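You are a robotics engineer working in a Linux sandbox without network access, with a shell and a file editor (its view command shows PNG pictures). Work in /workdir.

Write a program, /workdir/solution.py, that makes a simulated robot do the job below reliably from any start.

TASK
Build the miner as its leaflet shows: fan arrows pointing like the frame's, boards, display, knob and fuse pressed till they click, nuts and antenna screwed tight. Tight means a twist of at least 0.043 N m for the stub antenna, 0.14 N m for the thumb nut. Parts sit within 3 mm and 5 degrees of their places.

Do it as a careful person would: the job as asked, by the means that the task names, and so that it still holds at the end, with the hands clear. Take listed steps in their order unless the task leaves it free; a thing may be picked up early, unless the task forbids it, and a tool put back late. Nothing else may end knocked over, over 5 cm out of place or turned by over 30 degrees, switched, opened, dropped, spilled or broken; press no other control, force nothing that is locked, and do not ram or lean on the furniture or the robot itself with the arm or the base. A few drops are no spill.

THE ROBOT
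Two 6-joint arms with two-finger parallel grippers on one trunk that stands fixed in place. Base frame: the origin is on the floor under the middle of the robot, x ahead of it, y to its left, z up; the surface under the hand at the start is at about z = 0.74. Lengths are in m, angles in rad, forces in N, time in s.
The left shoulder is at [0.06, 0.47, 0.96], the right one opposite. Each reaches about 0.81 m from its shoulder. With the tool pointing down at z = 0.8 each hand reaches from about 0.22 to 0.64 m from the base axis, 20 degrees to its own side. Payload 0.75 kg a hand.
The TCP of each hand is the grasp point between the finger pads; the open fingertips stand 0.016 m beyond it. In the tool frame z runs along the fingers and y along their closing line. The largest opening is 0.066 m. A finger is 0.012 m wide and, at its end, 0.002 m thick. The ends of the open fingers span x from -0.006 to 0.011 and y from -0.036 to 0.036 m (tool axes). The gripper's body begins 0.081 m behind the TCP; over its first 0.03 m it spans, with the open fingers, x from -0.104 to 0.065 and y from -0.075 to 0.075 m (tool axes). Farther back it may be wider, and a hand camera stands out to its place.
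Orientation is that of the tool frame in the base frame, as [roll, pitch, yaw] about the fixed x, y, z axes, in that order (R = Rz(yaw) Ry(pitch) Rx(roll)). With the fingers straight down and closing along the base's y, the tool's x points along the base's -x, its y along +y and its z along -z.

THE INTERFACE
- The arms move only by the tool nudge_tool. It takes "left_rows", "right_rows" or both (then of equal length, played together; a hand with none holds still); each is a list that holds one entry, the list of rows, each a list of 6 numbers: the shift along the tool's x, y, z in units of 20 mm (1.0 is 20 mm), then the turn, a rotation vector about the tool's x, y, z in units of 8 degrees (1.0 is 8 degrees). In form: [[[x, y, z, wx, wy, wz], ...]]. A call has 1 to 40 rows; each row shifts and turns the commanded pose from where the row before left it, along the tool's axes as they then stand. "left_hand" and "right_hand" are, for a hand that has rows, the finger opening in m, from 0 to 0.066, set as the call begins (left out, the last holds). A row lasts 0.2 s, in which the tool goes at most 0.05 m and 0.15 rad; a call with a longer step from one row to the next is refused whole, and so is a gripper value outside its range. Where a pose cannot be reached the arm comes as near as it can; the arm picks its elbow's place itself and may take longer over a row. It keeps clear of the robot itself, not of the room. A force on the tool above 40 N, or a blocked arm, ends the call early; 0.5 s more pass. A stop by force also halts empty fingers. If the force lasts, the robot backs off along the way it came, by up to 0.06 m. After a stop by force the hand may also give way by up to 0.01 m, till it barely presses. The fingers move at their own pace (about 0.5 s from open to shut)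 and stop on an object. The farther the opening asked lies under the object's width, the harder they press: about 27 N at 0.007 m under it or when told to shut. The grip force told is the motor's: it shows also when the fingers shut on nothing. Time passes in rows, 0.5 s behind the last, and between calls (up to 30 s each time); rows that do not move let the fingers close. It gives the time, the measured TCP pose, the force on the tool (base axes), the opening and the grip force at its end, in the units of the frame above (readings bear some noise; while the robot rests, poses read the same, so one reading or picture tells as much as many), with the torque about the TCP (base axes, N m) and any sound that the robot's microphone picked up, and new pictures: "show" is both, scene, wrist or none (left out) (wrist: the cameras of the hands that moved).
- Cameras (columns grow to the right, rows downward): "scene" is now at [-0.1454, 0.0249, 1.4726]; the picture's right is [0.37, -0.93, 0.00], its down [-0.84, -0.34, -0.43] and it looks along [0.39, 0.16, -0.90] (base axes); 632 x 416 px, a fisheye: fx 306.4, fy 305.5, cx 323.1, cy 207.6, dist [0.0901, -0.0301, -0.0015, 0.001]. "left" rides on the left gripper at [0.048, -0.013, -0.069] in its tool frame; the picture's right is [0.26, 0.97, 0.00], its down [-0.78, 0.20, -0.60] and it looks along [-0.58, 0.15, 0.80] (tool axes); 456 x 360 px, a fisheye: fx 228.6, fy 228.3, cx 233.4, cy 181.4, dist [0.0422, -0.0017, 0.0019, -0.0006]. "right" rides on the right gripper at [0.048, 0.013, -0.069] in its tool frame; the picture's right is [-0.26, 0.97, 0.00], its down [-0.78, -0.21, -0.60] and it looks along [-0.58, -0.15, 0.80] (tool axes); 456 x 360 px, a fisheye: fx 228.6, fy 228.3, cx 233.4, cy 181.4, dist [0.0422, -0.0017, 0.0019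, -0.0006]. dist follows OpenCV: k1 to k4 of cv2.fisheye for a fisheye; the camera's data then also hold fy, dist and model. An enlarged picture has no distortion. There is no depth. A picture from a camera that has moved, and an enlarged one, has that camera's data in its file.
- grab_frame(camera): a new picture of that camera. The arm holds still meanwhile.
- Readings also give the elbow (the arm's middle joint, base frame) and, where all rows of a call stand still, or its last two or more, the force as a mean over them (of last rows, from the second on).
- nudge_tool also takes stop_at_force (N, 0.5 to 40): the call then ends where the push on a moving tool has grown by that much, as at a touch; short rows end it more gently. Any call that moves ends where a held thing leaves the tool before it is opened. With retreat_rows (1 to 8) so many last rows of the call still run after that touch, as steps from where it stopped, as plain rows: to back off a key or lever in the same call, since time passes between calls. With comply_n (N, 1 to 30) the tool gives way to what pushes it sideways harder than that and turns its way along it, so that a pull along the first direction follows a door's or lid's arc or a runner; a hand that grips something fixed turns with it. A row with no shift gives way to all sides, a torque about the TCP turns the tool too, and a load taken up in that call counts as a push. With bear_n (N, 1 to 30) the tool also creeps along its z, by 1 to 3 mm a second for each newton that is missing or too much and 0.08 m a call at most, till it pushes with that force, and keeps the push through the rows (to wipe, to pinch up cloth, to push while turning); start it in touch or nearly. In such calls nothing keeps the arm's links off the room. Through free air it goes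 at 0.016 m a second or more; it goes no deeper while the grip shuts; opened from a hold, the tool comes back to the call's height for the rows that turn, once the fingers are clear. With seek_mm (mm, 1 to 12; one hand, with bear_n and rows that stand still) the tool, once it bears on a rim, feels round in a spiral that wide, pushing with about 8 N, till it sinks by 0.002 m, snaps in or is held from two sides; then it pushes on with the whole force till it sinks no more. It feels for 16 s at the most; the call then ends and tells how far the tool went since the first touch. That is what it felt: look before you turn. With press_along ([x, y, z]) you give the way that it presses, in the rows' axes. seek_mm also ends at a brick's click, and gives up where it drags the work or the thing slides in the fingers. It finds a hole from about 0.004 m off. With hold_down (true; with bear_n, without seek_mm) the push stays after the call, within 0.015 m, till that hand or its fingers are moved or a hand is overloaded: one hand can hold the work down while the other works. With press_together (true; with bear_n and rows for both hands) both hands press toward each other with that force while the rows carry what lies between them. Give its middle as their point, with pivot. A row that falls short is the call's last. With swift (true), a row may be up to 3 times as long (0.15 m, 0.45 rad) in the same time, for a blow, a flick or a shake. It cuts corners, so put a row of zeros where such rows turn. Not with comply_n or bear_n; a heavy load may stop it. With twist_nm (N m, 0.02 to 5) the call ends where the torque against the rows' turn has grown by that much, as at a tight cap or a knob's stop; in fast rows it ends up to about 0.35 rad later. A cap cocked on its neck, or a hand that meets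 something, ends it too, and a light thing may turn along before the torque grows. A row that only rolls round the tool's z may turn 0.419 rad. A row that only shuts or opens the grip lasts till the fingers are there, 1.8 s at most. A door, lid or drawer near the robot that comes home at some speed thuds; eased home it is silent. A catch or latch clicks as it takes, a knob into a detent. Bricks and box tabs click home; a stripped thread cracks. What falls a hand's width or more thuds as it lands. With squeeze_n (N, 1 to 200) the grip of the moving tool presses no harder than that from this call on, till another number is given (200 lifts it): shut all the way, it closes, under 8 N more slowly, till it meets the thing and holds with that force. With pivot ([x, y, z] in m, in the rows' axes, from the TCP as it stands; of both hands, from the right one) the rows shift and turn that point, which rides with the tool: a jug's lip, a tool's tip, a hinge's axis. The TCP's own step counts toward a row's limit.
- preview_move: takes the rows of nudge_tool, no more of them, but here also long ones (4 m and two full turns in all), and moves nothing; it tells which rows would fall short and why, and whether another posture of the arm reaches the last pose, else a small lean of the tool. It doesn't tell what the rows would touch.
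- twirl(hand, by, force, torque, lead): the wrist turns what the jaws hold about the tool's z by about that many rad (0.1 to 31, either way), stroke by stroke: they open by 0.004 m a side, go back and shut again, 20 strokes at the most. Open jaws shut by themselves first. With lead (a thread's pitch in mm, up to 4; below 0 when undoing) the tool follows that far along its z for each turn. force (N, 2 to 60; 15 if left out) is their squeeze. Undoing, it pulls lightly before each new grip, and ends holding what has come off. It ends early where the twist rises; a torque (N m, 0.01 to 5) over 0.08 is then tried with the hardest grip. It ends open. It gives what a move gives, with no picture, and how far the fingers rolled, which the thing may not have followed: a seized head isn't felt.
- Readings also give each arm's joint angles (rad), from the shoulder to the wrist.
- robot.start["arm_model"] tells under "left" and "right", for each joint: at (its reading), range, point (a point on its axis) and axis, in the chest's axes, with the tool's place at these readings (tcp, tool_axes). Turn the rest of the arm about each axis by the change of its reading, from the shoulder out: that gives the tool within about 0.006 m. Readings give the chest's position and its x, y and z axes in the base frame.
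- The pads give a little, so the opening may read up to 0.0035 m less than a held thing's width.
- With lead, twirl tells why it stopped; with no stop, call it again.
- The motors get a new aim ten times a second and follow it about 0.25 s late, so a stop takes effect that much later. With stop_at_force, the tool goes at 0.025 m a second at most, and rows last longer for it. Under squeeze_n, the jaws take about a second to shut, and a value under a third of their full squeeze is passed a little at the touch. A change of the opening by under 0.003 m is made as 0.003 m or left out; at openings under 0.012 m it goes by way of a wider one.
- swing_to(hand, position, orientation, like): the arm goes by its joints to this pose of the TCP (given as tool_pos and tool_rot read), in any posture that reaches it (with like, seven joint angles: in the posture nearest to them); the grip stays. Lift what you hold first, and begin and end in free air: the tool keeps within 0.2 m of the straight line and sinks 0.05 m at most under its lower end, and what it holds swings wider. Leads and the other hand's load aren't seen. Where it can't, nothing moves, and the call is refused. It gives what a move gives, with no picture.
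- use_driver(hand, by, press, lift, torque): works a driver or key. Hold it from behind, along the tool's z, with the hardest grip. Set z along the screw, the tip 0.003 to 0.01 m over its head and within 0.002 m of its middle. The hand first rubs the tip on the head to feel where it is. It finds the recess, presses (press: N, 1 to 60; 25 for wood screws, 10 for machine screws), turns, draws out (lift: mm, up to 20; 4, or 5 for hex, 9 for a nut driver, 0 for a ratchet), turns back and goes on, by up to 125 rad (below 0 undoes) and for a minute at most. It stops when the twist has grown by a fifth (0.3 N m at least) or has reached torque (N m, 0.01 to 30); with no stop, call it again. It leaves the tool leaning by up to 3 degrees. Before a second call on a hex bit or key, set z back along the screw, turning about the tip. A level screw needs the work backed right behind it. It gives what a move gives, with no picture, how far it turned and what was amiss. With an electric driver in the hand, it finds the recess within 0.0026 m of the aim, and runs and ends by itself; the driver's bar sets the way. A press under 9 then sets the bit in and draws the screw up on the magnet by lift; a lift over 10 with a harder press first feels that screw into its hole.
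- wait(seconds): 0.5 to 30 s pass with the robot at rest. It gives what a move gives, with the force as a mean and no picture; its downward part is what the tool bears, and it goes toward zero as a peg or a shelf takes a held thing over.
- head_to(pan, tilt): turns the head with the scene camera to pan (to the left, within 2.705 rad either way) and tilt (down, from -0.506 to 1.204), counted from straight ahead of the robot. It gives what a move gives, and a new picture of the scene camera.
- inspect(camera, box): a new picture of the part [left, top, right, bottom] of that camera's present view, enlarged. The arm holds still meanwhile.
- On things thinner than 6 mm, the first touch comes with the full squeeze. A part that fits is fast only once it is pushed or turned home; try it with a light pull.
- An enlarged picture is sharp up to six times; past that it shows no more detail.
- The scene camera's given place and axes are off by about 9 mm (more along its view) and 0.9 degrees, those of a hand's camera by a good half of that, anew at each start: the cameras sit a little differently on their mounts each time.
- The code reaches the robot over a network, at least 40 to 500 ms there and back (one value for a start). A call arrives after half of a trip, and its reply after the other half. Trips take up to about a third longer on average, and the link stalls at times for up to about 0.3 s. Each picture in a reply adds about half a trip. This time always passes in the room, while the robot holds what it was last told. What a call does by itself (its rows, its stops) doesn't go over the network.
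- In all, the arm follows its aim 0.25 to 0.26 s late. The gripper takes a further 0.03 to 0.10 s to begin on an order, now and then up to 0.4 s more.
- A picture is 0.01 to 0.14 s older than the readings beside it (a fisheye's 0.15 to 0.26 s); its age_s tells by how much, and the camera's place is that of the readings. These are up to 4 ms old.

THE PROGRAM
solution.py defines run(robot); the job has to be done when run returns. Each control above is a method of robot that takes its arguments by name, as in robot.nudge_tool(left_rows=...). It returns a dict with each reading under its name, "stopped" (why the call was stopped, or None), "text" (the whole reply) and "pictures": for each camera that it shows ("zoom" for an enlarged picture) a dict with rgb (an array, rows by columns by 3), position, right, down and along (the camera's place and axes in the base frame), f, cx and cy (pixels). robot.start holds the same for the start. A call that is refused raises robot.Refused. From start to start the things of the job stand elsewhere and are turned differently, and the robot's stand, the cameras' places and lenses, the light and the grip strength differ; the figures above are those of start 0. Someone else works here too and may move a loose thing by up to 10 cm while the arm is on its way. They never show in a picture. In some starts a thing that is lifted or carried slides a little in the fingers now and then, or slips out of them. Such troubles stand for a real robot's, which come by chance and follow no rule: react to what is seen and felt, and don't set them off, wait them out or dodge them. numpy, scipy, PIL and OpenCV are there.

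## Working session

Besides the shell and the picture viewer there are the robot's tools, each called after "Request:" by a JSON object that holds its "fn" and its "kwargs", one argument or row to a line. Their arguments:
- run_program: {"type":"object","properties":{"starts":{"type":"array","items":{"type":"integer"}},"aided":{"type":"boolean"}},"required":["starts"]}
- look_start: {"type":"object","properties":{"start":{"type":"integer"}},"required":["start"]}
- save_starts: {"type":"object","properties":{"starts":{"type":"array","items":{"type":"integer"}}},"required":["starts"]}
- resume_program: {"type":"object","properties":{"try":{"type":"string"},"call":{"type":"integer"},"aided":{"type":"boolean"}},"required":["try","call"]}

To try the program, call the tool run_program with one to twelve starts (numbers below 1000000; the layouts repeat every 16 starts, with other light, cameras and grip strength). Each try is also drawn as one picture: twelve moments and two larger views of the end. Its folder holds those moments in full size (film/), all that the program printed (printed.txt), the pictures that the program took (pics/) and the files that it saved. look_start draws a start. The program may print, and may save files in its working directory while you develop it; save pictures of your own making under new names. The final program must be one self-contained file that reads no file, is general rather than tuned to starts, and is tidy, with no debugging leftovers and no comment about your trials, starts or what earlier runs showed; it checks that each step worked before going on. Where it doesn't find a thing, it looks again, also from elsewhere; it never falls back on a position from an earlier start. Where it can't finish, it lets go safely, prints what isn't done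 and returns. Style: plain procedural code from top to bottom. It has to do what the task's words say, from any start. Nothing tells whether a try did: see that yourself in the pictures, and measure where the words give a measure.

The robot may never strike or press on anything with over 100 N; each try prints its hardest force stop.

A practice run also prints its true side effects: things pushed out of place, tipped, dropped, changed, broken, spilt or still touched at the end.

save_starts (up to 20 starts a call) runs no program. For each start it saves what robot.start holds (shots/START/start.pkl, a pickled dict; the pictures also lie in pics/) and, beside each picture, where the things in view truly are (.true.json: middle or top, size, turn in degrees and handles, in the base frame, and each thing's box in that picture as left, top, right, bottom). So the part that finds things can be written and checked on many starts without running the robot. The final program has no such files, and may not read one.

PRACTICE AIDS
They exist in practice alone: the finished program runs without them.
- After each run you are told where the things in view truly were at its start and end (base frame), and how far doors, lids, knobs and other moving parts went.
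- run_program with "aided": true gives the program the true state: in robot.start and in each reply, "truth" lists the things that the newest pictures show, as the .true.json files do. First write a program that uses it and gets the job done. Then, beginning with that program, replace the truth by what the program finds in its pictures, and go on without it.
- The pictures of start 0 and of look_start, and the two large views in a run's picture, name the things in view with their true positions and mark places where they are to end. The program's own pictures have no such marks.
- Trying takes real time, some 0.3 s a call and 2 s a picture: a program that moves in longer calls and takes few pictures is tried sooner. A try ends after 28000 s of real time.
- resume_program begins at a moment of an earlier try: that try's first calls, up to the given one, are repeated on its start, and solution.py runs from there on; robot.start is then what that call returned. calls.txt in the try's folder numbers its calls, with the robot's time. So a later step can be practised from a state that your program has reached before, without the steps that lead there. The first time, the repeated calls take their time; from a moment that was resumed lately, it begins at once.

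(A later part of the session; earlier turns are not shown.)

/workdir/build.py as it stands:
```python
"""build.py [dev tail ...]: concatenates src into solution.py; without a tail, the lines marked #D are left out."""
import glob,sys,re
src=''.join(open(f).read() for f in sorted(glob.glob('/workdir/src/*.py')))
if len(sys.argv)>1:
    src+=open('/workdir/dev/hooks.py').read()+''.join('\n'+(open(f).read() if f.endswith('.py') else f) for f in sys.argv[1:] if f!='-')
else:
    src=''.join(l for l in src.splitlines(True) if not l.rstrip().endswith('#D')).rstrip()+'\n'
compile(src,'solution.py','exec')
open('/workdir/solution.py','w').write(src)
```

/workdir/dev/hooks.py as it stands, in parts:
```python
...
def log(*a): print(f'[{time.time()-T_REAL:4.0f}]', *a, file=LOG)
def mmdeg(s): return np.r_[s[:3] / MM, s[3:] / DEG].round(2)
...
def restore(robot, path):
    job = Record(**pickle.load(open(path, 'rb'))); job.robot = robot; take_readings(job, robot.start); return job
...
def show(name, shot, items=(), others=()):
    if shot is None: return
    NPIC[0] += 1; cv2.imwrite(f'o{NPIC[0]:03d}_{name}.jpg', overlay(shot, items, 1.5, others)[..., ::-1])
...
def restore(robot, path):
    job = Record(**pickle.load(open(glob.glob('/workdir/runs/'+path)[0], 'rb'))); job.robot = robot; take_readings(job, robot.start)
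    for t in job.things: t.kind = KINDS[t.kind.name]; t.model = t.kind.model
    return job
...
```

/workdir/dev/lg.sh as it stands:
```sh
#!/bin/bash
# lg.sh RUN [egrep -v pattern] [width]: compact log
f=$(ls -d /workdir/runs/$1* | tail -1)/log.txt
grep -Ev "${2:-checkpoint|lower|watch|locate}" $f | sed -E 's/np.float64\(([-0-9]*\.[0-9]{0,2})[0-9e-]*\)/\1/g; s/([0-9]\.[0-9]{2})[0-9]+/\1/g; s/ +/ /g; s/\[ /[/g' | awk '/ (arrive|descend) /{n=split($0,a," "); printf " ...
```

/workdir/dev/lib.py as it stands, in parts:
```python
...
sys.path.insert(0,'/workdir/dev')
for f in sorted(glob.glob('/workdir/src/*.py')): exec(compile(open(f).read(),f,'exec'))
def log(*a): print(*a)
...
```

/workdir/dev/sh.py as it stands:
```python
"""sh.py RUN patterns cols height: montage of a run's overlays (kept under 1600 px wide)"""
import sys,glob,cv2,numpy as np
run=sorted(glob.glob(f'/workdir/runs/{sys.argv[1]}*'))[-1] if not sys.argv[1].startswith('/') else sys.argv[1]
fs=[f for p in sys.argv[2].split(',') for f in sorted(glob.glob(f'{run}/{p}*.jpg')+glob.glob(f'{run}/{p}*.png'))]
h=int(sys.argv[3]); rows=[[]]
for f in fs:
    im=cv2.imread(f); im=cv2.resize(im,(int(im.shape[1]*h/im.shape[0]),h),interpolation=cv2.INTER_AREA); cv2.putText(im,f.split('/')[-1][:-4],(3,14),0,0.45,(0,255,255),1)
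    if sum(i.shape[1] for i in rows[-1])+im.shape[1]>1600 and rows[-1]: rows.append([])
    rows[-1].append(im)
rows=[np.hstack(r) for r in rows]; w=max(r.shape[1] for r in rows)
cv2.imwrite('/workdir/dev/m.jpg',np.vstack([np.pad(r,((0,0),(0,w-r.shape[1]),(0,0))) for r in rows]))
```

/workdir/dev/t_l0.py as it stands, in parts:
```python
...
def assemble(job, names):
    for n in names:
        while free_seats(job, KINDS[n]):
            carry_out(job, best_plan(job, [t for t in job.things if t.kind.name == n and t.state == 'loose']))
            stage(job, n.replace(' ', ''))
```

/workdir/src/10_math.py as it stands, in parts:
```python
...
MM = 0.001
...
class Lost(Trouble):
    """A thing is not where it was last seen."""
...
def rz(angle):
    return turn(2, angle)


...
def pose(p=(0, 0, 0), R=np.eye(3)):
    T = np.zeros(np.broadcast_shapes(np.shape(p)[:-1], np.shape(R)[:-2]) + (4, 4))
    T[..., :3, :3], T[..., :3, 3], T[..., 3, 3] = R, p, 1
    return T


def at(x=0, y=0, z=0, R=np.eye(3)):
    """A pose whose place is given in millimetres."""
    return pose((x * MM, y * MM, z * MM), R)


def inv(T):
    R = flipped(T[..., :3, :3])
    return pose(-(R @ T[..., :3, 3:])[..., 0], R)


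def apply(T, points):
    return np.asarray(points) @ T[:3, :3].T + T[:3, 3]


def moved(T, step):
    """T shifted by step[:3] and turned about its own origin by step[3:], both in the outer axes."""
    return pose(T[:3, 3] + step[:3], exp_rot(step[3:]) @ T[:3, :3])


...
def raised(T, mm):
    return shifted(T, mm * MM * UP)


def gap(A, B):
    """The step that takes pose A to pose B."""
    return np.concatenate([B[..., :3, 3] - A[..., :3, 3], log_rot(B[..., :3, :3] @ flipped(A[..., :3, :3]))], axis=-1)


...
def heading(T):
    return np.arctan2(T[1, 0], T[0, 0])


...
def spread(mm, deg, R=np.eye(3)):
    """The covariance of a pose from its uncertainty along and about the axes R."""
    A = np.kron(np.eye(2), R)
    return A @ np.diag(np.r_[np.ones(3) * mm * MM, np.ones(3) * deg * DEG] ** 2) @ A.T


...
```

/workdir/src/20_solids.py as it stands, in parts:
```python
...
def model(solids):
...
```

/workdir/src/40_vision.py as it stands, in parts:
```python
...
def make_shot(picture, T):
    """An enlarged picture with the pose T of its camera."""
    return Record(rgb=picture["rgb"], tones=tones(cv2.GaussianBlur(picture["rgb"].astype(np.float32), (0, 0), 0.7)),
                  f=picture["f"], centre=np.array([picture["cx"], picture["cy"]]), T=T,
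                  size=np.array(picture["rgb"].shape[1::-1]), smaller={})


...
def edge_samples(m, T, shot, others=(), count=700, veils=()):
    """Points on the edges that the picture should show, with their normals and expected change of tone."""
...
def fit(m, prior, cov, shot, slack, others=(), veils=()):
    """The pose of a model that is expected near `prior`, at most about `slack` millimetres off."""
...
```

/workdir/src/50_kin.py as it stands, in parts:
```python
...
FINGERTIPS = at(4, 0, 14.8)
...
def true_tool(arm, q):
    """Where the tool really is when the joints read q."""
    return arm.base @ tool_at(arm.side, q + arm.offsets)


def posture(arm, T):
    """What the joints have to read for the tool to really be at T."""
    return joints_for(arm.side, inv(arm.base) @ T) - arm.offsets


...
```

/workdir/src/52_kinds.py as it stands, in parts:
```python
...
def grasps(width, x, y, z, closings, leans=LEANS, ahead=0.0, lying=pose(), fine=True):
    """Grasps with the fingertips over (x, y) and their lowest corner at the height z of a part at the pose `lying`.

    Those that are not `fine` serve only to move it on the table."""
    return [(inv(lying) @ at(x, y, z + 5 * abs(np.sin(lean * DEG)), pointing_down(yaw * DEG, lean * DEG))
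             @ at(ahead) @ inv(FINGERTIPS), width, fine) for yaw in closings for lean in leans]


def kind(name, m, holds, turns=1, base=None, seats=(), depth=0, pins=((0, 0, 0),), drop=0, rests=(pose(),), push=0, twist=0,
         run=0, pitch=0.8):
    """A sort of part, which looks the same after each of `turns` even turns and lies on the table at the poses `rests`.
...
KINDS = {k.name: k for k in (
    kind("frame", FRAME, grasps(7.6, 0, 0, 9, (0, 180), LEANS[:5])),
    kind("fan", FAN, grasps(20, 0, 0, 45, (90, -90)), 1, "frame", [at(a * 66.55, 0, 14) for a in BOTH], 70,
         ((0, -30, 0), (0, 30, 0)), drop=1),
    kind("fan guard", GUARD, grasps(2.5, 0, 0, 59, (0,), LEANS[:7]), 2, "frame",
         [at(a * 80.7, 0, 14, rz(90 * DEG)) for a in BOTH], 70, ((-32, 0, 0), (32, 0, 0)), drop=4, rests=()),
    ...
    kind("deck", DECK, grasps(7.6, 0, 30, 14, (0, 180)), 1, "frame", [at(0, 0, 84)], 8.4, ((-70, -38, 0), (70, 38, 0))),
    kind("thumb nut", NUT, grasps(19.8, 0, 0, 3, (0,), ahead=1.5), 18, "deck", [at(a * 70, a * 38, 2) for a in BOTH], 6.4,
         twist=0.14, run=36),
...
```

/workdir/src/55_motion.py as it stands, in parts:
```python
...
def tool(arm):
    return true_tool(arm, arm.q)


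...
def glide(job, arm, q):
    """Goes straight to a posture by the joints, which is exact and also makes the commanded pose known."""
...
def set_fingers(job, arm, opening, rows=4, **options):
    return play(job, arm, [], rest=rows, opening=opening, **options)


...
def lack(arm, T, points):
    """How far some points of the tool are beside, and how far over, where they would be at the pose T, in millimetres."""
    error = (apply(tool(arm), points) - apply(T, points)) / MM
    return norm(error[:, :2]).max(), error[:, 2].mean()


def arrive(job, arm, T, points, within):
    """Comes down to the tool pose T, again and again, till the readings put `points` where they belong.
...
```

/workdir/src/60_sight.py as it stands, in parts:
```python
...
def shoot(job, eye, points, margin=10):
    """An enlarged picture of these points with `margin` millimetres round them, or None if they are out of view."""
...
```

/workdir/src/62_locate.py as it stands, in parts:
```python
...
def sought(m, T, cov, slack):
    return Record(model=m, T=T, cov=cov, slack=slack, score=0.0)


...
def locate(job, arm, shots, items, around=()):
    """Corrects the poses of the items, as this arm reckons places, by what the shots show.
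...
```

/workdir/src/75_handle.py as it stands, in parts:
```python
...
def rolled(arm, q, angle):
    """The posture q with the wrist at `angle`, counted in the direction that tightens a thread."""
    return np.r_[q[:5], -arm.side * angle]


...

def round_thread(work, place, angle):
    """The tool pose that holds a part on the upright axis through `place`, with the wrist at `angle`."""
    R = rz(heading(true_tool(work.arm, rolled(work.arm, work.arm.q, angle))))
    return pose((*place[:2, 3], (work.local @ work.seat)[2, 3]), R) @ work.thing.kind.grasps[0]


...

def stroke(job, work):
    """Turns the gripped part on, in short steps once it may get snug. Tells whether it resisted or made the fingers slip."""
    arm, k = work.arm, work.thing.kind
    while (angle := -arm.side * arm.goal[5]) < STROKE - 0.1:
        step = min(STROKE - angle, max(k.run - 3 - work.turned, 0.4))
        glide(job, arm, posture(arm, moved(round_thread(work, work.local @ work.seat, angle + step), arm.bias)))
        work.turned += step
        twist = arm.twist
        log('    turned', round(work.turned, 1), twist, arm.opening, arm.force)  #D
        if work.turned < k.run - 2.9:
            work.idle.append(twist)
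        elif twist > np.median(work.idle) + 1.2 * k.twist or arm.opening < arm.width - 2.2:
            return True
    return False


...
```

```bash
cd /workdir; dev/lg.sh 052 'checkpoint|lower|watch' | tail -40; ls runs/052*/
```

```text
[3] PLAN thumb nut right grasp 0 cost 0.0 None
[7] locate 0 [0.41 1.62 -0.35 -0. -0.02 -1.68] r:0.81/291/w1.0
[7] locate 0 [0.01 0.04 -0.1 -0.01 -0.01 -0.39] r:0.81/291/w1.0
   a 1.1 0.8
[9] gripped thumb nut 18.8 of 19.8 26.8 [0.27 -0.72 0.05 -0.05 0.05 -0.07]
[16] locate 0 [-0.18 -0.36 0.93 0.34 -0.4 -0.02] l:0.55/146/w0.6 s:0.57/51/w0.9 r:0.54/238/w0.9
[16] locate 1 [-0.06 0.31 1.01 0.1 -0.05 0.09] l:0.59/600/w1.0 s:0.69/600/w0.9 r:0.75/475/w1.0
[16] grip change [-0.34 -0.22 0.93 0.09 -0.52 -0.02] on seat [-1.57 1.17 19.26 0.28 -0.55 0.06]
   a 1.3 0.3
[19] poke 0 (0.59, 4.29) [1.2 -1.7 5.6]
[22] locate 0 [-0.15 0.35 0.21 0.32 -0.17 -0.08] l:0.58/149/w0.8 s:0.56/50/w1.0 r:0.65/259/w0.9
[22] locate 1 [0.09 0.35 0.16 0.13 -0.08 0.03] l:0.55/600/w0.8 s:0.65/600/w1.0 r:0.72/423/w1.0
[22] grip change [0.05 0.37 0.21 0.19 -0.31 -0.08] on seat [-0.74 -0.19 4.45 0.07 0.13 -0.26]
[22] poked 0.76 -1.94
   t 5.4:0.03
[32] hold down [-0.18 -0.68 -0.71] 11.31
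[43] locate 0 [0.05 0.12 -0.13 0.02 -0.01 0. ] r:0.60/465/w1.0
[43] nut off home [-0.09 -1.72 3.77]
   a 1.8 1.3
[52] ERROR line 1726, in grip_again < line 1756, in screw < line 1783, in finish_part < line 1777, in fit_part < line 1799, in carry_out < line 1903, in assemble < line 1
calls.txt
cp_0529_hover.pkl
cp_0540_entered.pkl
cp_0547_held.pkl
film
film.png
log.txt
o001_c520.jpg
o002_c520.jpg
o003_c532.jpg
o004_c540.jpg
o005_c549.jpg
pics
printed.txt
s001.pkl
s002.pkl
s003.pkl
s004.pkl
s005.pkl
solution.py
```

```bash
cd /workdir; tail -12 runs/052*/log.txt | cut -c1-220; tail -12 runs/052*/calls.txt | cut -c1-260; ls runs/052*/film; python3 dev/sh.py 052 'o005*' 500
```

```text
[  22]     locate 1 [ 0.09  0.35  0.16  0.13 -0.08  0.03] l:0.55/600/w0.8 s:0.65/600/w1.0 r:0.72/423/w1.0
[  22]   grip change [ 0.05  0.37  0.21  0.19 -0.31 -0.08] on seat [-0.74 -0.19  4.45  0.07  0.13 -0.26]
[  22]   poked 0.7636302276145823 -1.9493199585894185
[  22] checkpoint 0540_entered call 540
[  31]     turned 5.4 0.03 18.8 [-1.4 -1.8 10.9]
[  32]   hold down [-0.18 -0.68 -0.71] 11.314034841931386
[  41] checkpoint 0547_held call 547
[  43]     locate 0 [ 0.05  0.12 -0.13  0.02 -0.01  0.  ] r:0.60/465/w1.0
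[  43]     nut off home [-0.09 -1.72  3.77]
[  49]     arrive 0 0.5 1.8
[  51]     arrive 1 0.1 1.3
[  52] ERROR line 1726, in grip_again < line 1756, in screw < line 1783, in finish_part < line 1777, in fit_part < line 1799, in carry_out < line 1903, in assemble < line 1909, in run < line 1877, in run :: <run_path>.Lo
544 1339.2 s nudge_tool
545 1340.3 s swing_to
546 1341.3 s swing_to
547 1342.9 s nudge_tool
548 1344.3 s nudge_tool
549 1344.6 s inspect
550 1349.8 s swing_to
551 1350.8 s swing_to
552 1351.9 s swing_to
553 1352.9 s swing_to
554 1354.0 s swing_to
555 1355.6 s nudge_tool
00_1274s.png
01_1274s.png
02_1274s.png
03_1341s.png
04_1341s.png
05_1341s.png
06_1341s.png
07_1341s.png
08_1341s.png
09_1356s.png
10_1356s.png
11_1356s.png
```

View /workdir/runs/052_start0/film.png

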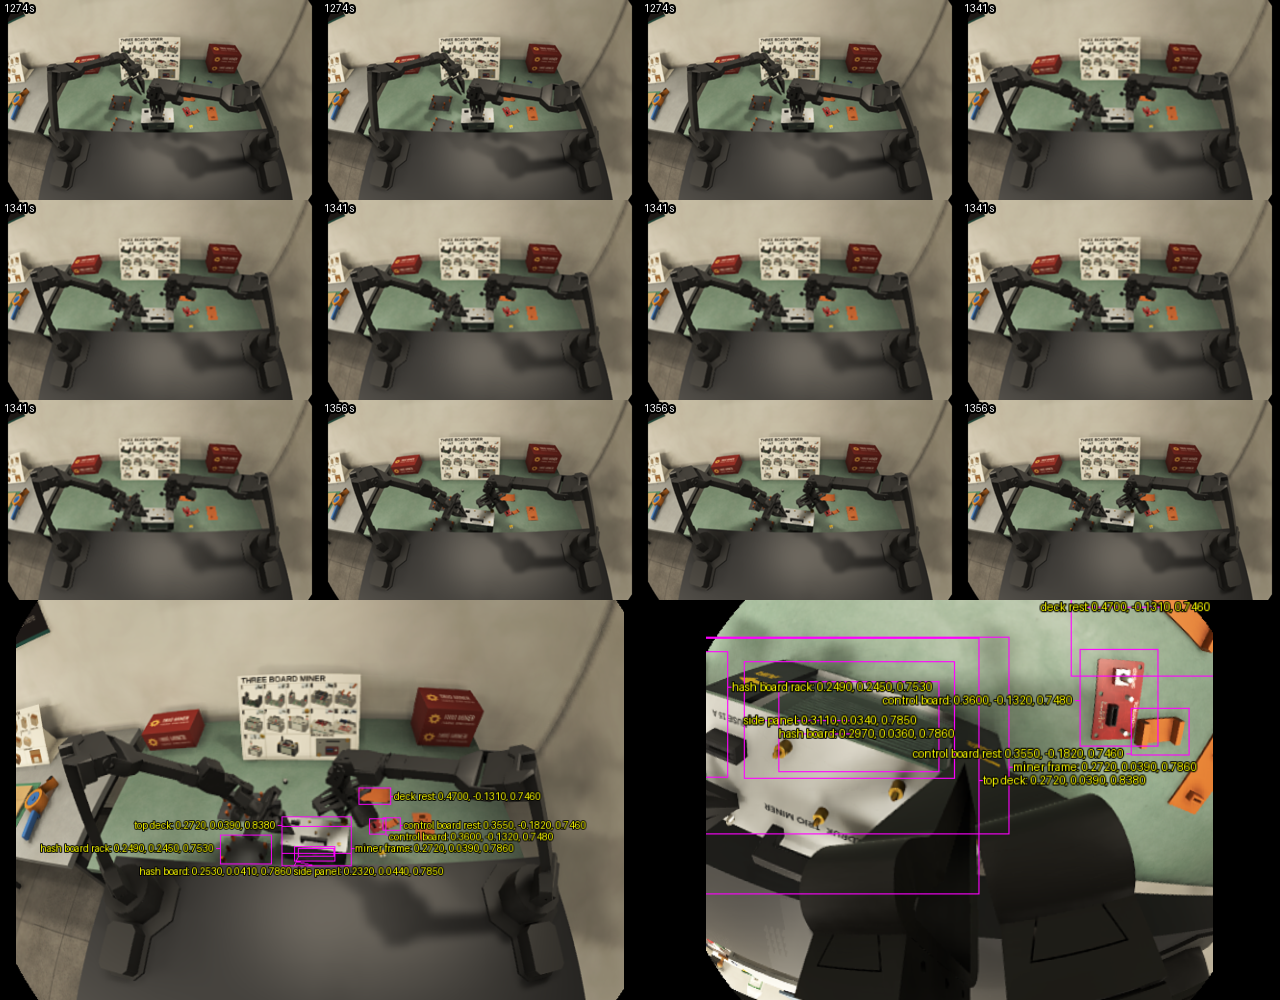

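```bash
cd /workdir; grep -E "turned|locate 0|arrive" runs/051*/log.txt | head -30 | cut -c1-150; cat runs/052*/printed.txt | tail -3; diff <(sed -n '/^def grip_again/,/^def fit_part/p' runs/051*/solution.py) <(sed -n '/^def grip_again/,/^def fit_part/p' runs/052*/solution.py)
```

```text
[   8]     locate 0 [ 0.46  1.74 -0.45  0.01 -0.01 -1.71] r:0.82/288/w1.0
[   8]     locate 0 [ 0.01  0.05 -0.13  0.01 -0.01 -0.23] r:0.82/288/w1.0
[   9]     arrive 0 -0.0 0.9
[  18]     locate 0 [-0.55 -0.17  1.62  0.42 -0.85 -0.17] l:0.59/143/w0.6 s:0.46/52/w0.9 r:0.53/255/w0.8
[  18]     locate 0 [ 0.01  0.03  0.2   0.01 -0.13 -0.05] l:0.60/144/w0.6 s:0.48/53/w0.9 r:0.53/254/w0.8
[  20]     arrive 0 1.4 0.8
[  20]     arrive 1 -0.2 0.5
[  24]     locate 0 [ 0.16  0.14 -0.16  0.1  -0.22 -0.12] l:0.57/148/w0.9 s:0.36/46/w0.9 r:0.64/258/w0.9
[  33]     turned 5.4 0.07 18.8 [-1.8 -3.3  9. ]
[  47]     locate 0 [-0.34  0.22 -0.12  0.01 -0.02  0.01] r:0.62/467/w1.0
[  53]     arrive 0 0.4 0.8
[  60]     turned 10.8 0.09 18.599999999999998 [-2.5 -3.7 10.5]
[  62]     locate 0 [-0.35 -0.14 -0.25  0.02 -0.01  0.01] r:0.63/466/w1.0
[  68]     arrive 0 0.0 0.1
[  75]     turned 16.2 0.08 18.599999999999998 [-1.8 -4.6 10.3]
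[  77]     locate 0 [-0.25  0.77 -0.06  0.01 -0.01 -0.  ] r:0.62/473/w1.0
[  83]     arrive 0 0.1 0.9
[  89]     turned 21.6 0.03 18.599999999999998 [-1.  -4.  10.3]
[  91]     locate 0 [-0.59 -0.76 -0.06  0.02 -0.01 -0.  ] r:0.64/461/w1.0
[ 100]     arrive 0 0.3 0.1
[ 108]     turned 27.0 0.05 18.599999999999998 [-2.8 -4.7  9. ]
[ 110]     locate 0 [-0.21 -0.85 -0.18  0.01 -0.01 -0.  ] r:0.64/469/w1.0
[ 118]     arrive 0 -0.3 0.4
[ 126]     turned 32.3 0.07 18.599999999999998 [-2.8 -4.4  8.1]
[ 128]     locate 0 [-0.39 -0.36 -0.06  0.02 -0.01  0.01] r:0.67/469/w1.0
[ 135]     arrive 0 -0.4 0.2
[ 139]     turned 33.0 0.1 18.599999999999998 [1.6 4.5 0.5]
[ 140]     turned 33.4 0.11 18.599999999999998 [2.2 3.5 0. ]
[ 142]     turned 33.8 0.08 18.599999999999998 [ 0.9  5.1 -0.7]
[ 144]     turned 34.2 0.07 18.599999999999998 [3.2 5.2 1.2]
<run_path>.Lost: the fingers missed the thumb nut
10c10,11
<     T = pose((*part.T[:2, 3], seen[2, 3]), rz(heading(true_tool(arm, rolled(arm, arm.q, angle))))) @ k.grasps[0]
---
>     T = round_thread(work, part.T, angle)
>     log('    nut off home', (part.T - work.local @ work.seat)[:3, 3] / MM)  #D
26c27
<         glide(job, arm, rolled(arm, arm.goal, angle + step))
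---
>         glide(job, arm, posture(arm, moved(round_thread(work, work.local @ work.seat, angle + step), arm.bias)))
32c33
<         elif twist > np.median(work.idle) + job.factor * k.twist or arm.opening < arm.width - 2.2:
---
>         elif twist > np.median(work.idle) + 1.2 * k.twist or arm.opening < arm.width - 2.2:
```

View /workdir/dev/m.jpg

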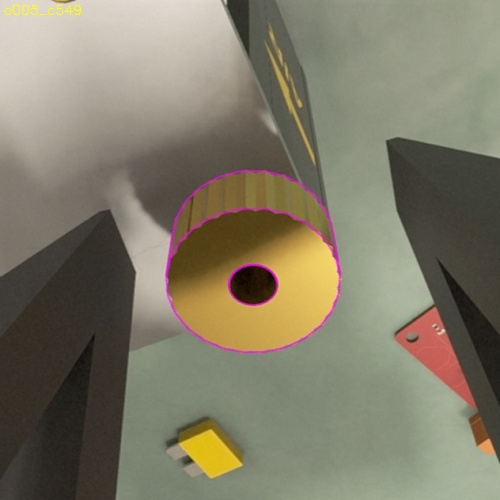

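```bash
cd /workdir; cat > /tmp/t.py <<'EOF'
@guarded
def run(robot):
    job = restore(robot, '052*/cp_0547*'); work = job.work; arm = work.arm
    log(arm.opening, arm.squeeze, arm.force, arm.q, mmdeg(gap(pose(), inv(tool(arm)) @ work.local @ work.seat)))
    k = work.thing.kind
    pts = apply(raised(work.local @ work.seat, 4), k.model.outline)
    for eye in job.eyes: show('n', shoot(job, eye, pts, 15), [(k.model, raised(work.local @ work.seat, 4))])
EOF
python3 build.py dev/t_l0.py /tmp/t.py
```

```text
(no output)
```

Request:
{"fn": "resume_program", "kwargs": {
  "try": "052_start0",
  "call": 555
}}

```text
start 0: the program ran to its end; ended at 1357 s after 2 calls; force stops 0; side effects: mn deck is still touched; mn nut0 is still touched; picture: runs/053_start0/film.png
truly, at the start (base frame, m): miner frame middle [0.415, 0.1, 0.786], turned -90.0 degrees; case fan middle [0.554, 0.406, 0.77], turned -65.0 degrees; case fan middle [0.279, 0.442, 0.77], turned -6.0 degrees; fan guard middle [0.402, 0.287, 0.78], turned -96.0 degrees; fan guard middle [0.43, 0.285, 0.78], turned -96.0 degrees; copper bus bar middle [0.508, -0.003, 0.744], turned 111.0 degrees; copper bus bar middle [0.516, 0.052, 0.744], turned -116.0 degrees; side panel middle [0.457, 0.282, 0.784], turned -96.0 degrees; side panel middle [0.485, 0.279, 0.784], turned -96.0 degrees; top deck middle [0.47, -0.131, 0.766], turned -95.0 degrees; hash board middle [0.213, 0.251, 0.78], turned -103.0 degrees; hash board middle [0.248, 0.243, 0.78], turned -103.0 degrees; hash board middle [0.283, 0.235, 0.78], turned -103.0 degrees; thumb nut middle [0.458, -0.375, 0.746], turned -81.0 degrees; thumb nut middle [0.565, -0.134, 0.746], turned 134.0 degrees; control board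 middle [0.36, -0.132, 0.748], turned 22.0 degrees
truly, at the end (base frame, m): miner frame middle [0.272, 0.039, 0.786], turned 82.0 degrees; fan guard middle [0.282, 0.119, 0.789], turned 172.0 degrees; side panel middle [0.232, 0.044, 0.785], turned 82.0 degrees; side panel middle [0.311, 0.034, 0.785], turned 82.0 degrees; top deck middle [0.272, 0.04, 0.838], turned 82.0 degrees; hash board middle [0.297, 0.036, 0.786], turned 82.0 degrees; hash board middle [0.253, 0.041, 0.786], turned 82.0 degrees; thumb nut middle [0.3, -0.035, 0.837], turned 56.0 degrees; thumb nut middle [0.565, -0.134, 0.746], turned 134.0 degrees; control board middle [0.36, -0.132, 0.748], turned 22.0 degrees; display module middle [0.61, -0.321, 0.744], turned 60.0 degrees; fuse middle [0.254, -0.146, 0.743], turned 98.0 degrees; stub antenna middle [0.612, -0.207, 0.768], turned -111.0 degrees; hash board rack middle [0.249, 0.245, 0.753], turned -103.0 degrees; control board rest middle [0.355, -0.182, 0.746], turned -63.0 degrees; deck rest middle [0.47, -0.131, 0.746], turned -95.0 degrees
```

```bash
cd /workdir; cat runs/053*/log.txt; python3 dev/sh.py 053 'o00*' 500
```

```text
[  38] 0.0 21.5 [1.3 3.8 4.6] [ 1.05  0.66  1.31  0.01  1.15 -2.69] [  3.83   3.2   16.52 179.65  -0.34  -0.2 ]
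```

View /workdir/dev/m.jpg

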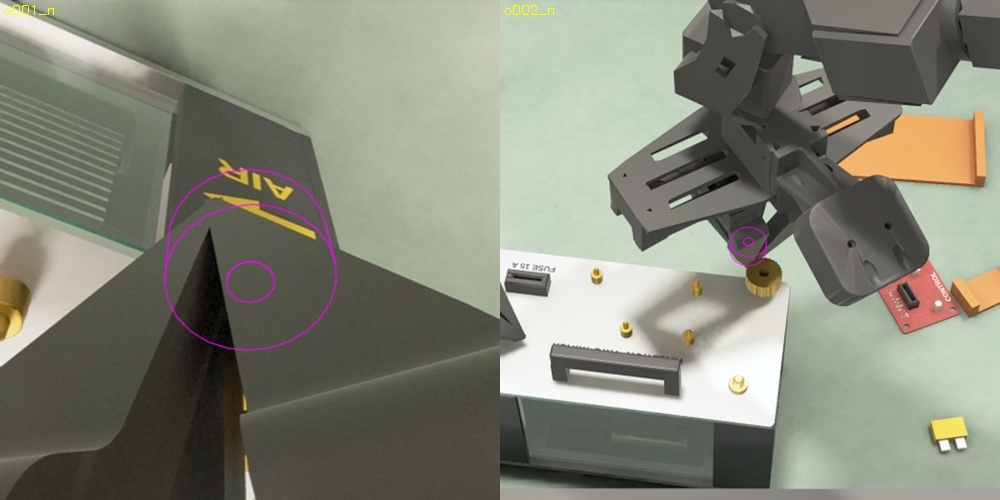

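```bash
cd /workdir; python3 - <<'EOF'
p='src/75_handle.py'; s=open(p).read()
a=s.index('def round_thread'); b=s.index('def stroke(')
s=s[:a]+'''def on_thread(work, place):
    """The pose of the part that is being screwed down, on the upright axis through `place`."""
    k = work.thing.kind
    return raised(pose((*place[:2, 3], (work.local @ work.seat)[2, 3])), max(k.run - work.turned, 0) * k.pitch / (2 * np.pi))


def round_thread(work, place, angle):
    """The tool pose that holds that part with the wrist at `angle`."""
    yaw = heading(true_tool(work.arm, rolled(work.arm, work.arm.q, angle)))
    return on_thread(work, place) @ at(R=rz(yaw)) @ work.thing.kind.grasps[0]


def grip_again(job, work, angle):
    """Lets go of a part that is on its thread, turns the wrist back to `angle` and takes it in the middle of the pads."""
    arm, k = work.arm, work.thing.kind
    part = sought(k.model, on_thread(work, tool(arm) @ arm.grip), spread((3, 3, 0.7), 0.3), 8)
    set_fingers(job, arm, arm.width + 16, rows=2)
    locate(job, arm, [shoot(job, arm.eye, apply(part.T, k.model.outline), 14)], [part])
    if part.score < 0.35:
        raise Lost("the %s is not on its thread" % k.name)
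    T = round_thread(work, part.T, angle)
    log('    nut off home', (part.T - work.local @ work.seat)[:3, 3] / MM)  #D
    glide(job, arm, posture(arm, moved(T, arm.bias)))
    aside, over = lack(arm, T, FINGERTIPS[None, :3, 3])
    if aside > 1.5 or not -1.5 < over < 2:
        arrive(job, arm, T, FINGERTIPS[None, :3, 3], 1.2)
    set_fingers(job, arm, 0, rows=3)
    arm.grip = inv(k.grasps[0])
    if arm.opening < arm.width - 3:
        raise Lost("the fingers missed the %s" % k.name)


'''+s[b:]
s=s.replace('''        glide(job, arm, posture(arm, moved(round_thread(work, work.local @ work.seat, angle + step), arm.bias)))
        work.turned += step
''','''        work.turned += step
        glide(job, arm, posture(arm, moved(raised(round_thread(work, work.local @ work.seat, angle + step), -1), arm.bias)))
''')
open(p,'w').write(s)
p='src/52_kinds.py'; s=open(p).read()
s=s.replace("grasps(19.8, 0, 0, 3, (0,), ahead=1.5)","grasps(19.8, 0, 0, 5.5, (0,), ahead=1.5)")
open(p,'w').write(s)
EOF
cat > /tmp/t.py <<'EOF'
@guarded
def run(robot):
    job = restore(robot, '038*/cp_0517*')
    assemble(job, ['thumb nut', 'control board', 'display', 'knob'])
EOF
python3 build.py dev/t_l0.py /tmp/t.py
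```

```text
(no output)
```

Request:
{"fn": "resume_program", "kwargs": {
  "try": "038_start0",
  "call": 517
}}

```text
start 0: the program ran to its end; ended at 1956 s after 376 calls; force stops 0; side effects: mn display is still touched; picture: runs/054_start0/film.png
truly, at the start (base frame, m): miner frame middle [0.415, 0.1, 0.786], turned -90.0 degrees; case fan middle [0.554, 0.406, 0.77], turned -65.0 degrees; case fan middle [0.279, 0.442, 0.77], turned -6.0 degrees; fan guard middle [0.402, 0.287, 0.78], turned -96.0 degrees; fan guard middle [0.43, 0.285, 0.78], turned -96.0 degrees; copper bus bar middle [0.508, -0.003, 0.744], turned 111.0 degrees; copper bus bar middle [0.516, 0.052, 0.744], turned -116.0 degrees; side panel middle [0.457, 0.282, 0.784], turned -96.0 degrees; side panel middle [0.485, 0.279, 0.784], turned -96.0 degrees; top deck middle [0.47, -0.131, 0.766], turned -95.0 degrees; hash board middle [0.213, 0.251, 0.78], turned -103.0 degrees; hash board middle [0.248, 0.243, 0.78], turned -103.0 degrees; hash board middle [0.283, 0.235, 0.78], turned -103.0 degrees; thumb nut middle [0.458, -0.375, 0.746], turned -81.0 degrees; thumb nut middle [0.565, -0.134, 0.746], turned 134.0 degrees; control board middle [0.36, -0.132, 0.748], turned 22.0 degrees
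truly, at the end (base frame, m): miner frame middle [0.279, 0.043, 0.786], turned 90.0 degrees; fan guard middle [0.278, 0.123, 0.789], turned -180.0 degrees; side panel middle [0.24, 0.042, 0.785], turned 90.0 degrees; side panel middle [0.318, 0.043, 0.785], turned 90.0 degrees; top deck middle [0.279, 0.043, 0.838], turned 90.0 degrees; hash board middle [0.304, 0.043, 0.786], turned 90.0 degrees; hash board middle [0.26, 0.043, 0.786], turned 90.0 degrees; thumb nut middle [0.317, -0.027, 0.833], turned -24.0 degrees; thumb nut middle [0.24, 0.113, 0.833], turned -24.0 degrees; control board middle [0.295, 0.037, 0.842], turned 90.0 degrees; display module middle [0.295, 0.026, 0.849], turned 91.0 degrees; fuse middle [0.254, -0.146, 0.743], turned 98.0 degrees; stub antenna middle [0.612, -0.207, 0.768], turned -111.0 degrees; hash board rack middle [0.249, 0.245, 0.753], turned -103.0 degrees; control board rest middle [0.355, -0.182, 0.746], turned -63.0 degrees; panel rack middle [0.425, 0.288, 0.751], turned -95.0 degrees
<run_path>.Trouble: the display does not go in
```

```bash
cd /workdir; dev/lg.sh 054 'checkpoint|lower|watch|locate|grip change' | tail -70
```

```text
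[190] FITTED thumb nut [-0.28 -0.32 -0.62 0.38 0.01 1.61] 0.81
[192] PLAN thumb nut right grasp 2 cost 5.9 [0.4 0.03]
   a 0.9 1.2 0.6 3.1 0.1
[198] gripped thumb nut 18.8 of 19.8 27.3 [0.09 -0.09 -0.19 -0.15 -0.07 -0.24]
[207] PLAN thumb nut left grasp 0 cost 0.1 None
   a 1.3 0.1 0.3
[215] gripped thumb nut 18.8 of 19.8 27.6 [-0.22 -0.11 -0.59 -0.16 -0.11 0.26]
   a 0.7 0.3
[231] poke 0 (0.28, 5.11) [0.8 1.3 8.8]
[234] poked 0.71 -1.69
   t 5.3:0.05
[244] hold down [0. 0.71 -0.71] 9.47
[257] nut off home [-1.67 0.8 3.97]
   t 10.7:0.08
[271] nut off home [-3.19 1.08 3.34]
   a 1.0 16.1:0.07
[285] nut off home [-3.41 0.86 2.64]
   a 0.2 21.5:0.02
[303] nut off home [-3.65 0.53 2. ]
   a 0.6 26.9:0.03
[322] nut off home [-3.59 0.73 1.32]
   t 32.3:0.03
[338] nut off home [-4.14 0.35 0.63]
   t 33.0:0.05 33.4:0.04 33.8:0.04 34.2:0.06 34.6:0.03 35.0:0.02 35.4:0.07 35.8:0.07 36.2:0.05 36.6:0.05 37.0:0.05 37.4:0.07 37.7:0.09
[371] nut off home [-4.29 0.05 0.03]
   t 38.1:0.1 38.5:0.13 38.9:0.21 39.3:0.17 39.7:0.26
[387] nut off home [-4.24 0.06 -0.02]
   t 40.1:0.14 40.5:0.11 40.9:0.14 41.3:0.34
[402] FITTED thumb nut [0.82 -0.8 0.41 -0.5 -0.19 -1.7 ] 0.84
[403] PLAN control board right grasp 0 cost 0.0 None
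   a 1.4 0.4 1.1
[410] gripped control board 5.5 of 6 26.9 [-0.88 0.43 0.09 0.08 -0.25 0.46]
   a 1.1 0.2
[431] poke 0 (0.45, 4.25) [1. -0.9 4.4]
[434] poked 0.50 -1.40
[437] press 10 [-0.01 -0.4 -0.19 -0.12 0.11 0. ] [-0.5 -0.9 11.7] False
[438] call 785 nudge_tool None heard: snap
[438] press 16 [0.11 -0.3 -1.08 -0.33 -0.19 0.11] [0.2 -0.2 16.4] True
[445] FITTED control board [-0.03 0.03 0.62 0.08 0.04 0.08] 0.72
[445] PLAN display right grasp 3 cost 1.1 None
   a 2.8 3.2 1.6 0.8 0.7
[452] gripped display 34.8 of 36 27.0 [0.17 -0.6 0.21 0.09 0.07 0.03]
   a 1.0 0.3
[472] poke 0 (0.55, 5.77) [-0.9 -0.7 4.7]
[475] poked 0.74 -0.11
   a 0.4
[478] poke 1 (1.28, 6.07) [-0.1 0.2 4.9]
[481] poked 1.43 -0.12
   a 0.6 0.6 0.2
[488] poke 2 (1.74, 5.98) [-0.2 0.2 3.9]
[491] poked 1.55 0.09
   a 0.5
[494] poke 3 (1.92, 6.29) [-0.8 -0.8 5.2]
[497] poked 1.65 0.08
   a 0.2
[500] poke 4 (1.05, 5.58) [-0.4 -0.2 4.9]
[503] poked 1.44 -0.12
   a 0.2
[507] poke 5 (1.50, 6.07) [-0.5 -0.5 4.5]
[510] poked 1.50 -0.02
   a 0.8 0.2
[515] poke 6 (0.80, 5.86) [0. 1. 3.8]
[518] poked 0.79 -0.14
   a 1.0 0.6 0.7 0.3
[525] poke 7 (1.37, 5.84) [0.5 0. 4.8]
[528] poked 1.52 -0.09
   a 0.6 1.0 0.5
[534] poke 8 (1.36, 5.61) [-0.8 -0.8 4.1]
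[537] poked 1.43 -0.22
[538] ERROR line 1642, in enter < line 1780, in fit_part < line 1804, in carry_out < line 1908, in assemble < line 1914, in run < line 1882, in run :: <run_path>.Trouble:
```

```bash
cd /workdir; ls runs/054*/ | grep -E "^(o0[3-9]|cp)" | tr '\n' ' '; dev/lg.sh 054 'checkpoint|lower|watch' | sed -n '/PLAN display/,$p' | head -22
```

```text
cp_0529_hover.pkl cp_0540_entered.pkl cp_0547_held.pkl cp_0627_thumbnut.pkl cp_0649_thumbnut.pkl cp_0665_hover.pkl cp_0676_entered.pkl cp_0683_held.pkl cp_0755_thumbnut.pkl cp_0771_hover.pkl cp_0782_entered.pkl cp_0791_controlboard.pkl cp_0809_hover.pkl o030_c755.jpg o031_c755.jpg o032_c758.jpg o033_c758.jpg o034_c774.jpg o035_c782.jpg o036_c791.jpg o037_c793.jpg o038_c793.jpg o039_c812.jpg o040_c812.jpg o041_c820.jpg o042_c827.jpg o043_c838.jpg o044_c845.jpg o045_c852.jpg o046_c859.jpg o047_c868.jpg o048_c881.jpg o049_c892.jpg [445] PLAN display right grasp 3 cost 1.1 None
[448] locate 0 [1.67 -0.9 -0.66 -0.32 -0.55 -0.1 ] r:0.58/600/w0.9
[448] locate 0 [0.07 -0.04 -0.13 -0.22 -0.41 0.02] r:0.58/600/w1.0
   a 2.8 3.2 1.6 0.8 0.7
[452] gripped display 34.8 of 36 27.0 [0.17 -0.6 0.21 0.09 0.07 0.03]
[467] locate 0 [-0.62 0.14 3.23 -0.14 -3.15 -0.44] l:0.54/383/w0.8 s:0.43/206/w0.8 r:0.63/600/w0.8
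[467] locate 1 [0.02 0.4 1.15 -0.05 0.03 0.1 ] l:0.65/600/w1.0 s:0.74/381/w1.0 r:0.70/600/w0.9
[467] locate 0 [-0.09 0.02 0.27 -0.02 -0.19 -0.08] l:0.56/397/w0.8 s:0.41/213/w0.8 r:0.64/600/w0.8
[467] locate 1 [-0.06 0.02 0.27 -0.02 0.02 -0.01] l:0.64/600/w1.0 s:0.75/389/w1.0 r:0.71/600/w0.9
[467] grip change [0.15 0.71 3.5 -3.34 0.15 -0.54] on seat [-0.94 3.19 20.84 -3.21 0.27 -0.53]
   a 1.0 0.3
[472] poke 0 (0.55, 5.77) [-0.9 -0.7 4.7]
[475] locate 0 [-0.33 0.21 -0.13 0.06 0.25 -0. ] l:0.50/464/w0.9 s:0.42/322/w0.8 r:0.63/600/w0.9
[475] locate 1 [-0.03 0.25 -0.21 -0.03 0.03 -0. ] l:0.59/600/w1.0 s:0.72/246/w1.0 r:0.70/600/w0.9
[475] grip change [0.21 0.33 -0.13 0.25 -0.06 -0. ] on seat [0.4 0.62 5.85 0.02 -0.31 -0.02]
[475] poked 0.74 -0.11
   a 0.4
[478] poke 1 (1.28, 6.07) [-0.1 0.2 4.9]
[481] locate 0 [-0. 0.06 -0.01 0.03 -0.16 -0.01] l:0.51/460/w1.0 s:0.45/316/w0.9 r:0.61/600/w0.9
[481] locate 1 [0.04 -0.07 0.17 0.05 0.04 0.03] l:0.59/600/w1.0 s:0.70/249/w1.0 r:0.67/600/w0.9
[481] grip change [0.06 0. -0.01 -0.16 -0.03 -0.01] on seat [1.31 0.58 5.9 -0.41 -0.19 0.07]
[481] poked 1.43 -0.12
```

```bash
cd /workdir; python3 - <<'EOF'
import cv2,numpy as np
a=[cv2.imread(f'runs/054_start0/{n}.jpg') for n in ('o039_c812','o041_c820')]
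cv2.imwrite('dev/m.jpg',np.vstack(a))
EOF
```

```text
(no output)
```

View /workdir/dev/m.jpg

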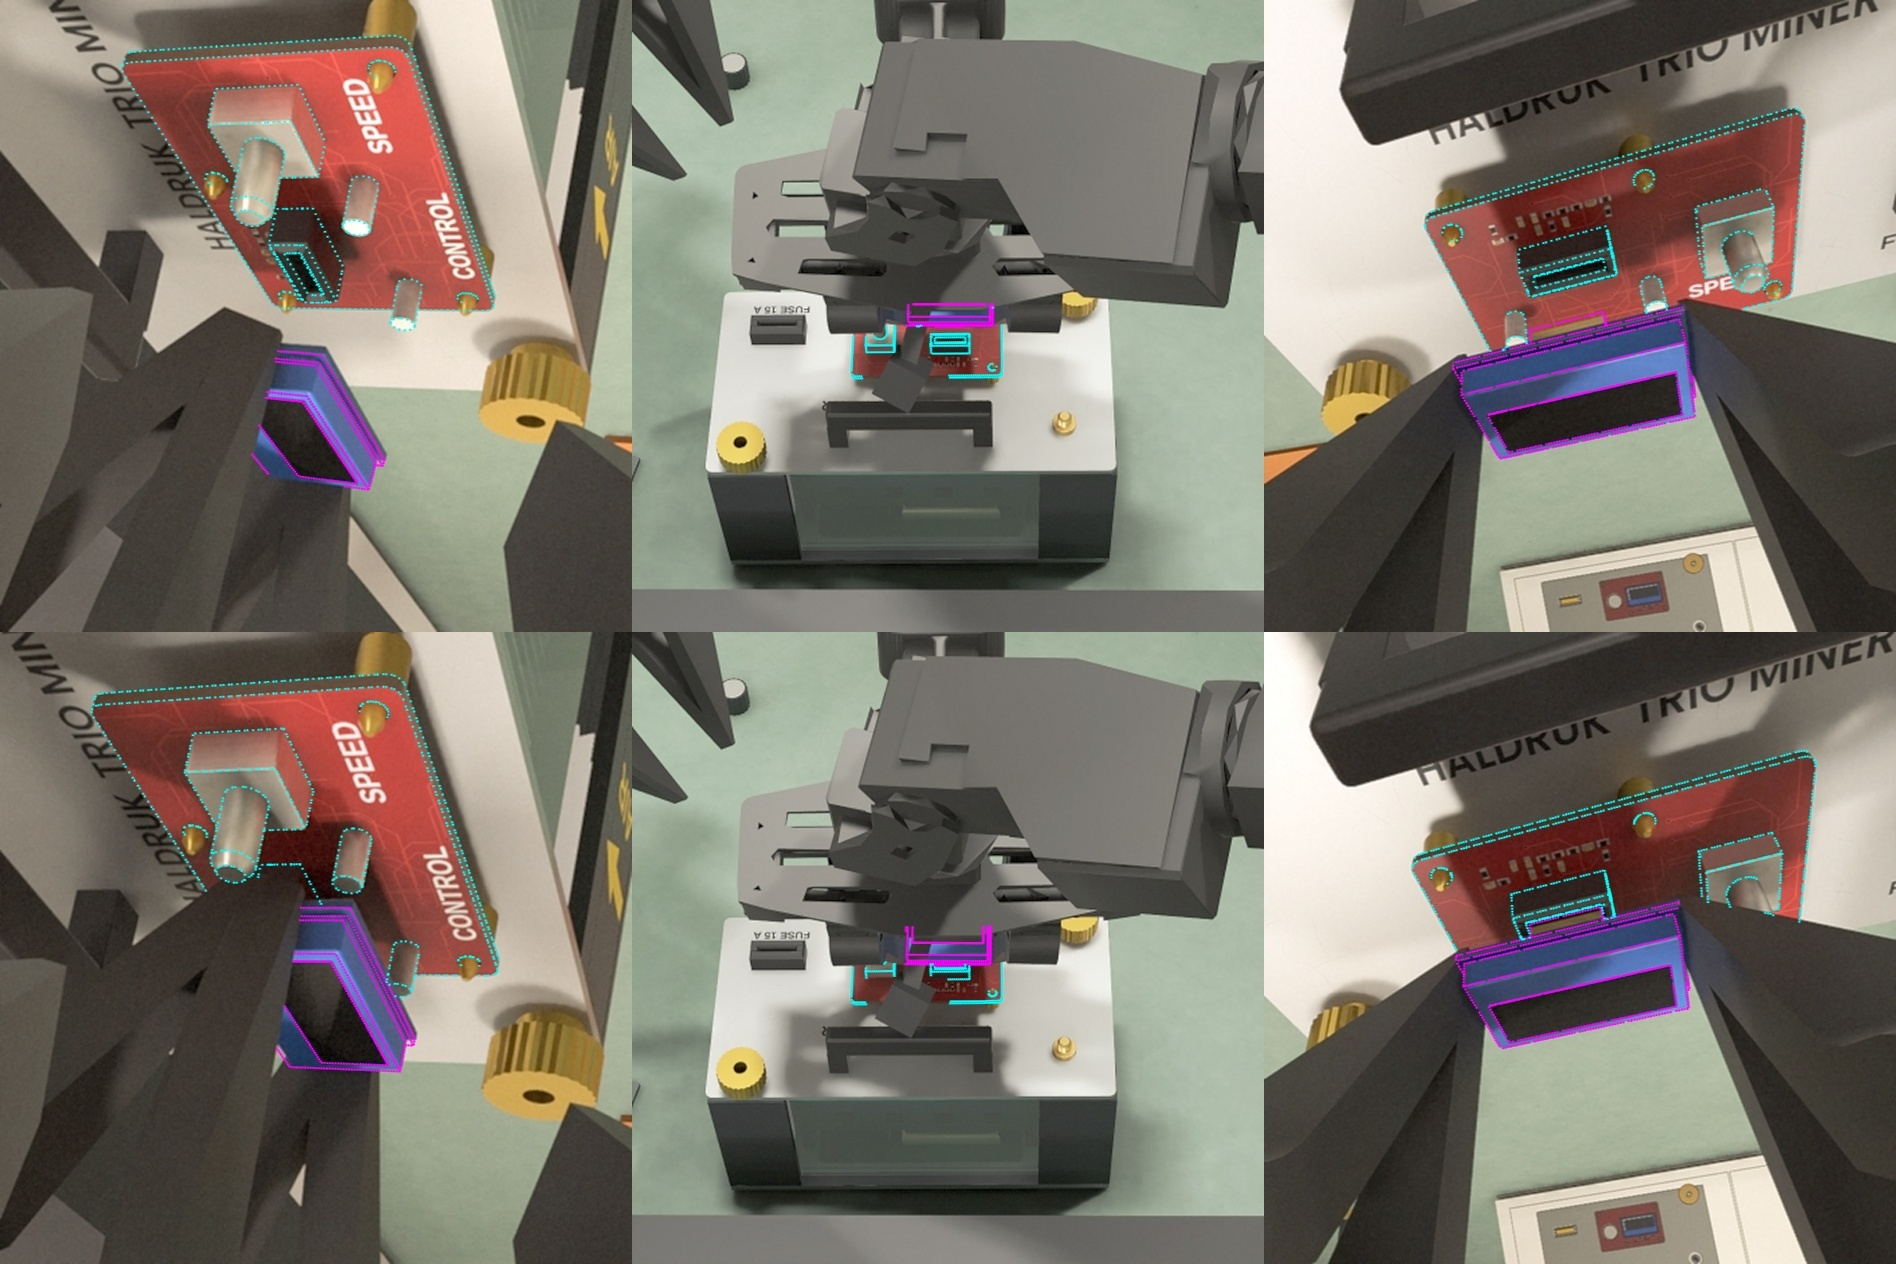

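```bash
cd /workdir; cat > dev/crop.py <<'EOF'
"""crop.py RUN sNNN:shot:u0,v0,u1,v1 ... -> dev/m.jpg (raw | overlay)"""
import sys,glob,pickle,numpy as np,cv2
src=''.join(open(f).read() for f in sorted(glob.glob('/workdir/src/*.py'))); exec(src)
rows=[]
for a in sys.argv[2:]:
    n,k,b=a.split(':'); d=pickle.load(open(glob.glob(f'/workdir/runs/{sys.argv[1]}*/{n}.pkl')[0],'rb')); s=d['shots'][int(k)]
    shot=make_shot(s['picture'],s['T']); u0,v0,u1,v1=map(int,b.split(',')); z=700/(u1-u0)
    im=cv2.resize((255*(shot.rgb[v0:v1,u0:u1]/255.)**0.55).astype(np.uint8),None,fx=z,fy=z,interpolation=cv2.INTER_CUBIC); o=im.copy()
    items=[(KINDS[nm].model,T) for nm,T,_ in d['items']]
    for j,(m,T) in enumerate(items):
        f=fit(m,T,spread(1.5,1),shot,2.5,[x for i,x in enumerate(items) if i!=j]); 
        e=edge_samples(m,f.T,shot,[x for i,x in enumerate(items) if i!=j],1500)
        for u,v in (e.uv-(u0,v0)+.5)*z-.5: cv2.circle(o,(int(u),int(v)),1,[(255,0,255),(0,255,255)][j],-1)
    rows.append(np.hstack([im,o]))
cv2.imwrite('/workdir/dev/m.jpg',np.vstack(rows)[...,::-1])
EOF
python3 dev/crop.py 054 s040:2:130,130,340,290 s041:2:130,140,340,270
```

```text
(no output)
```

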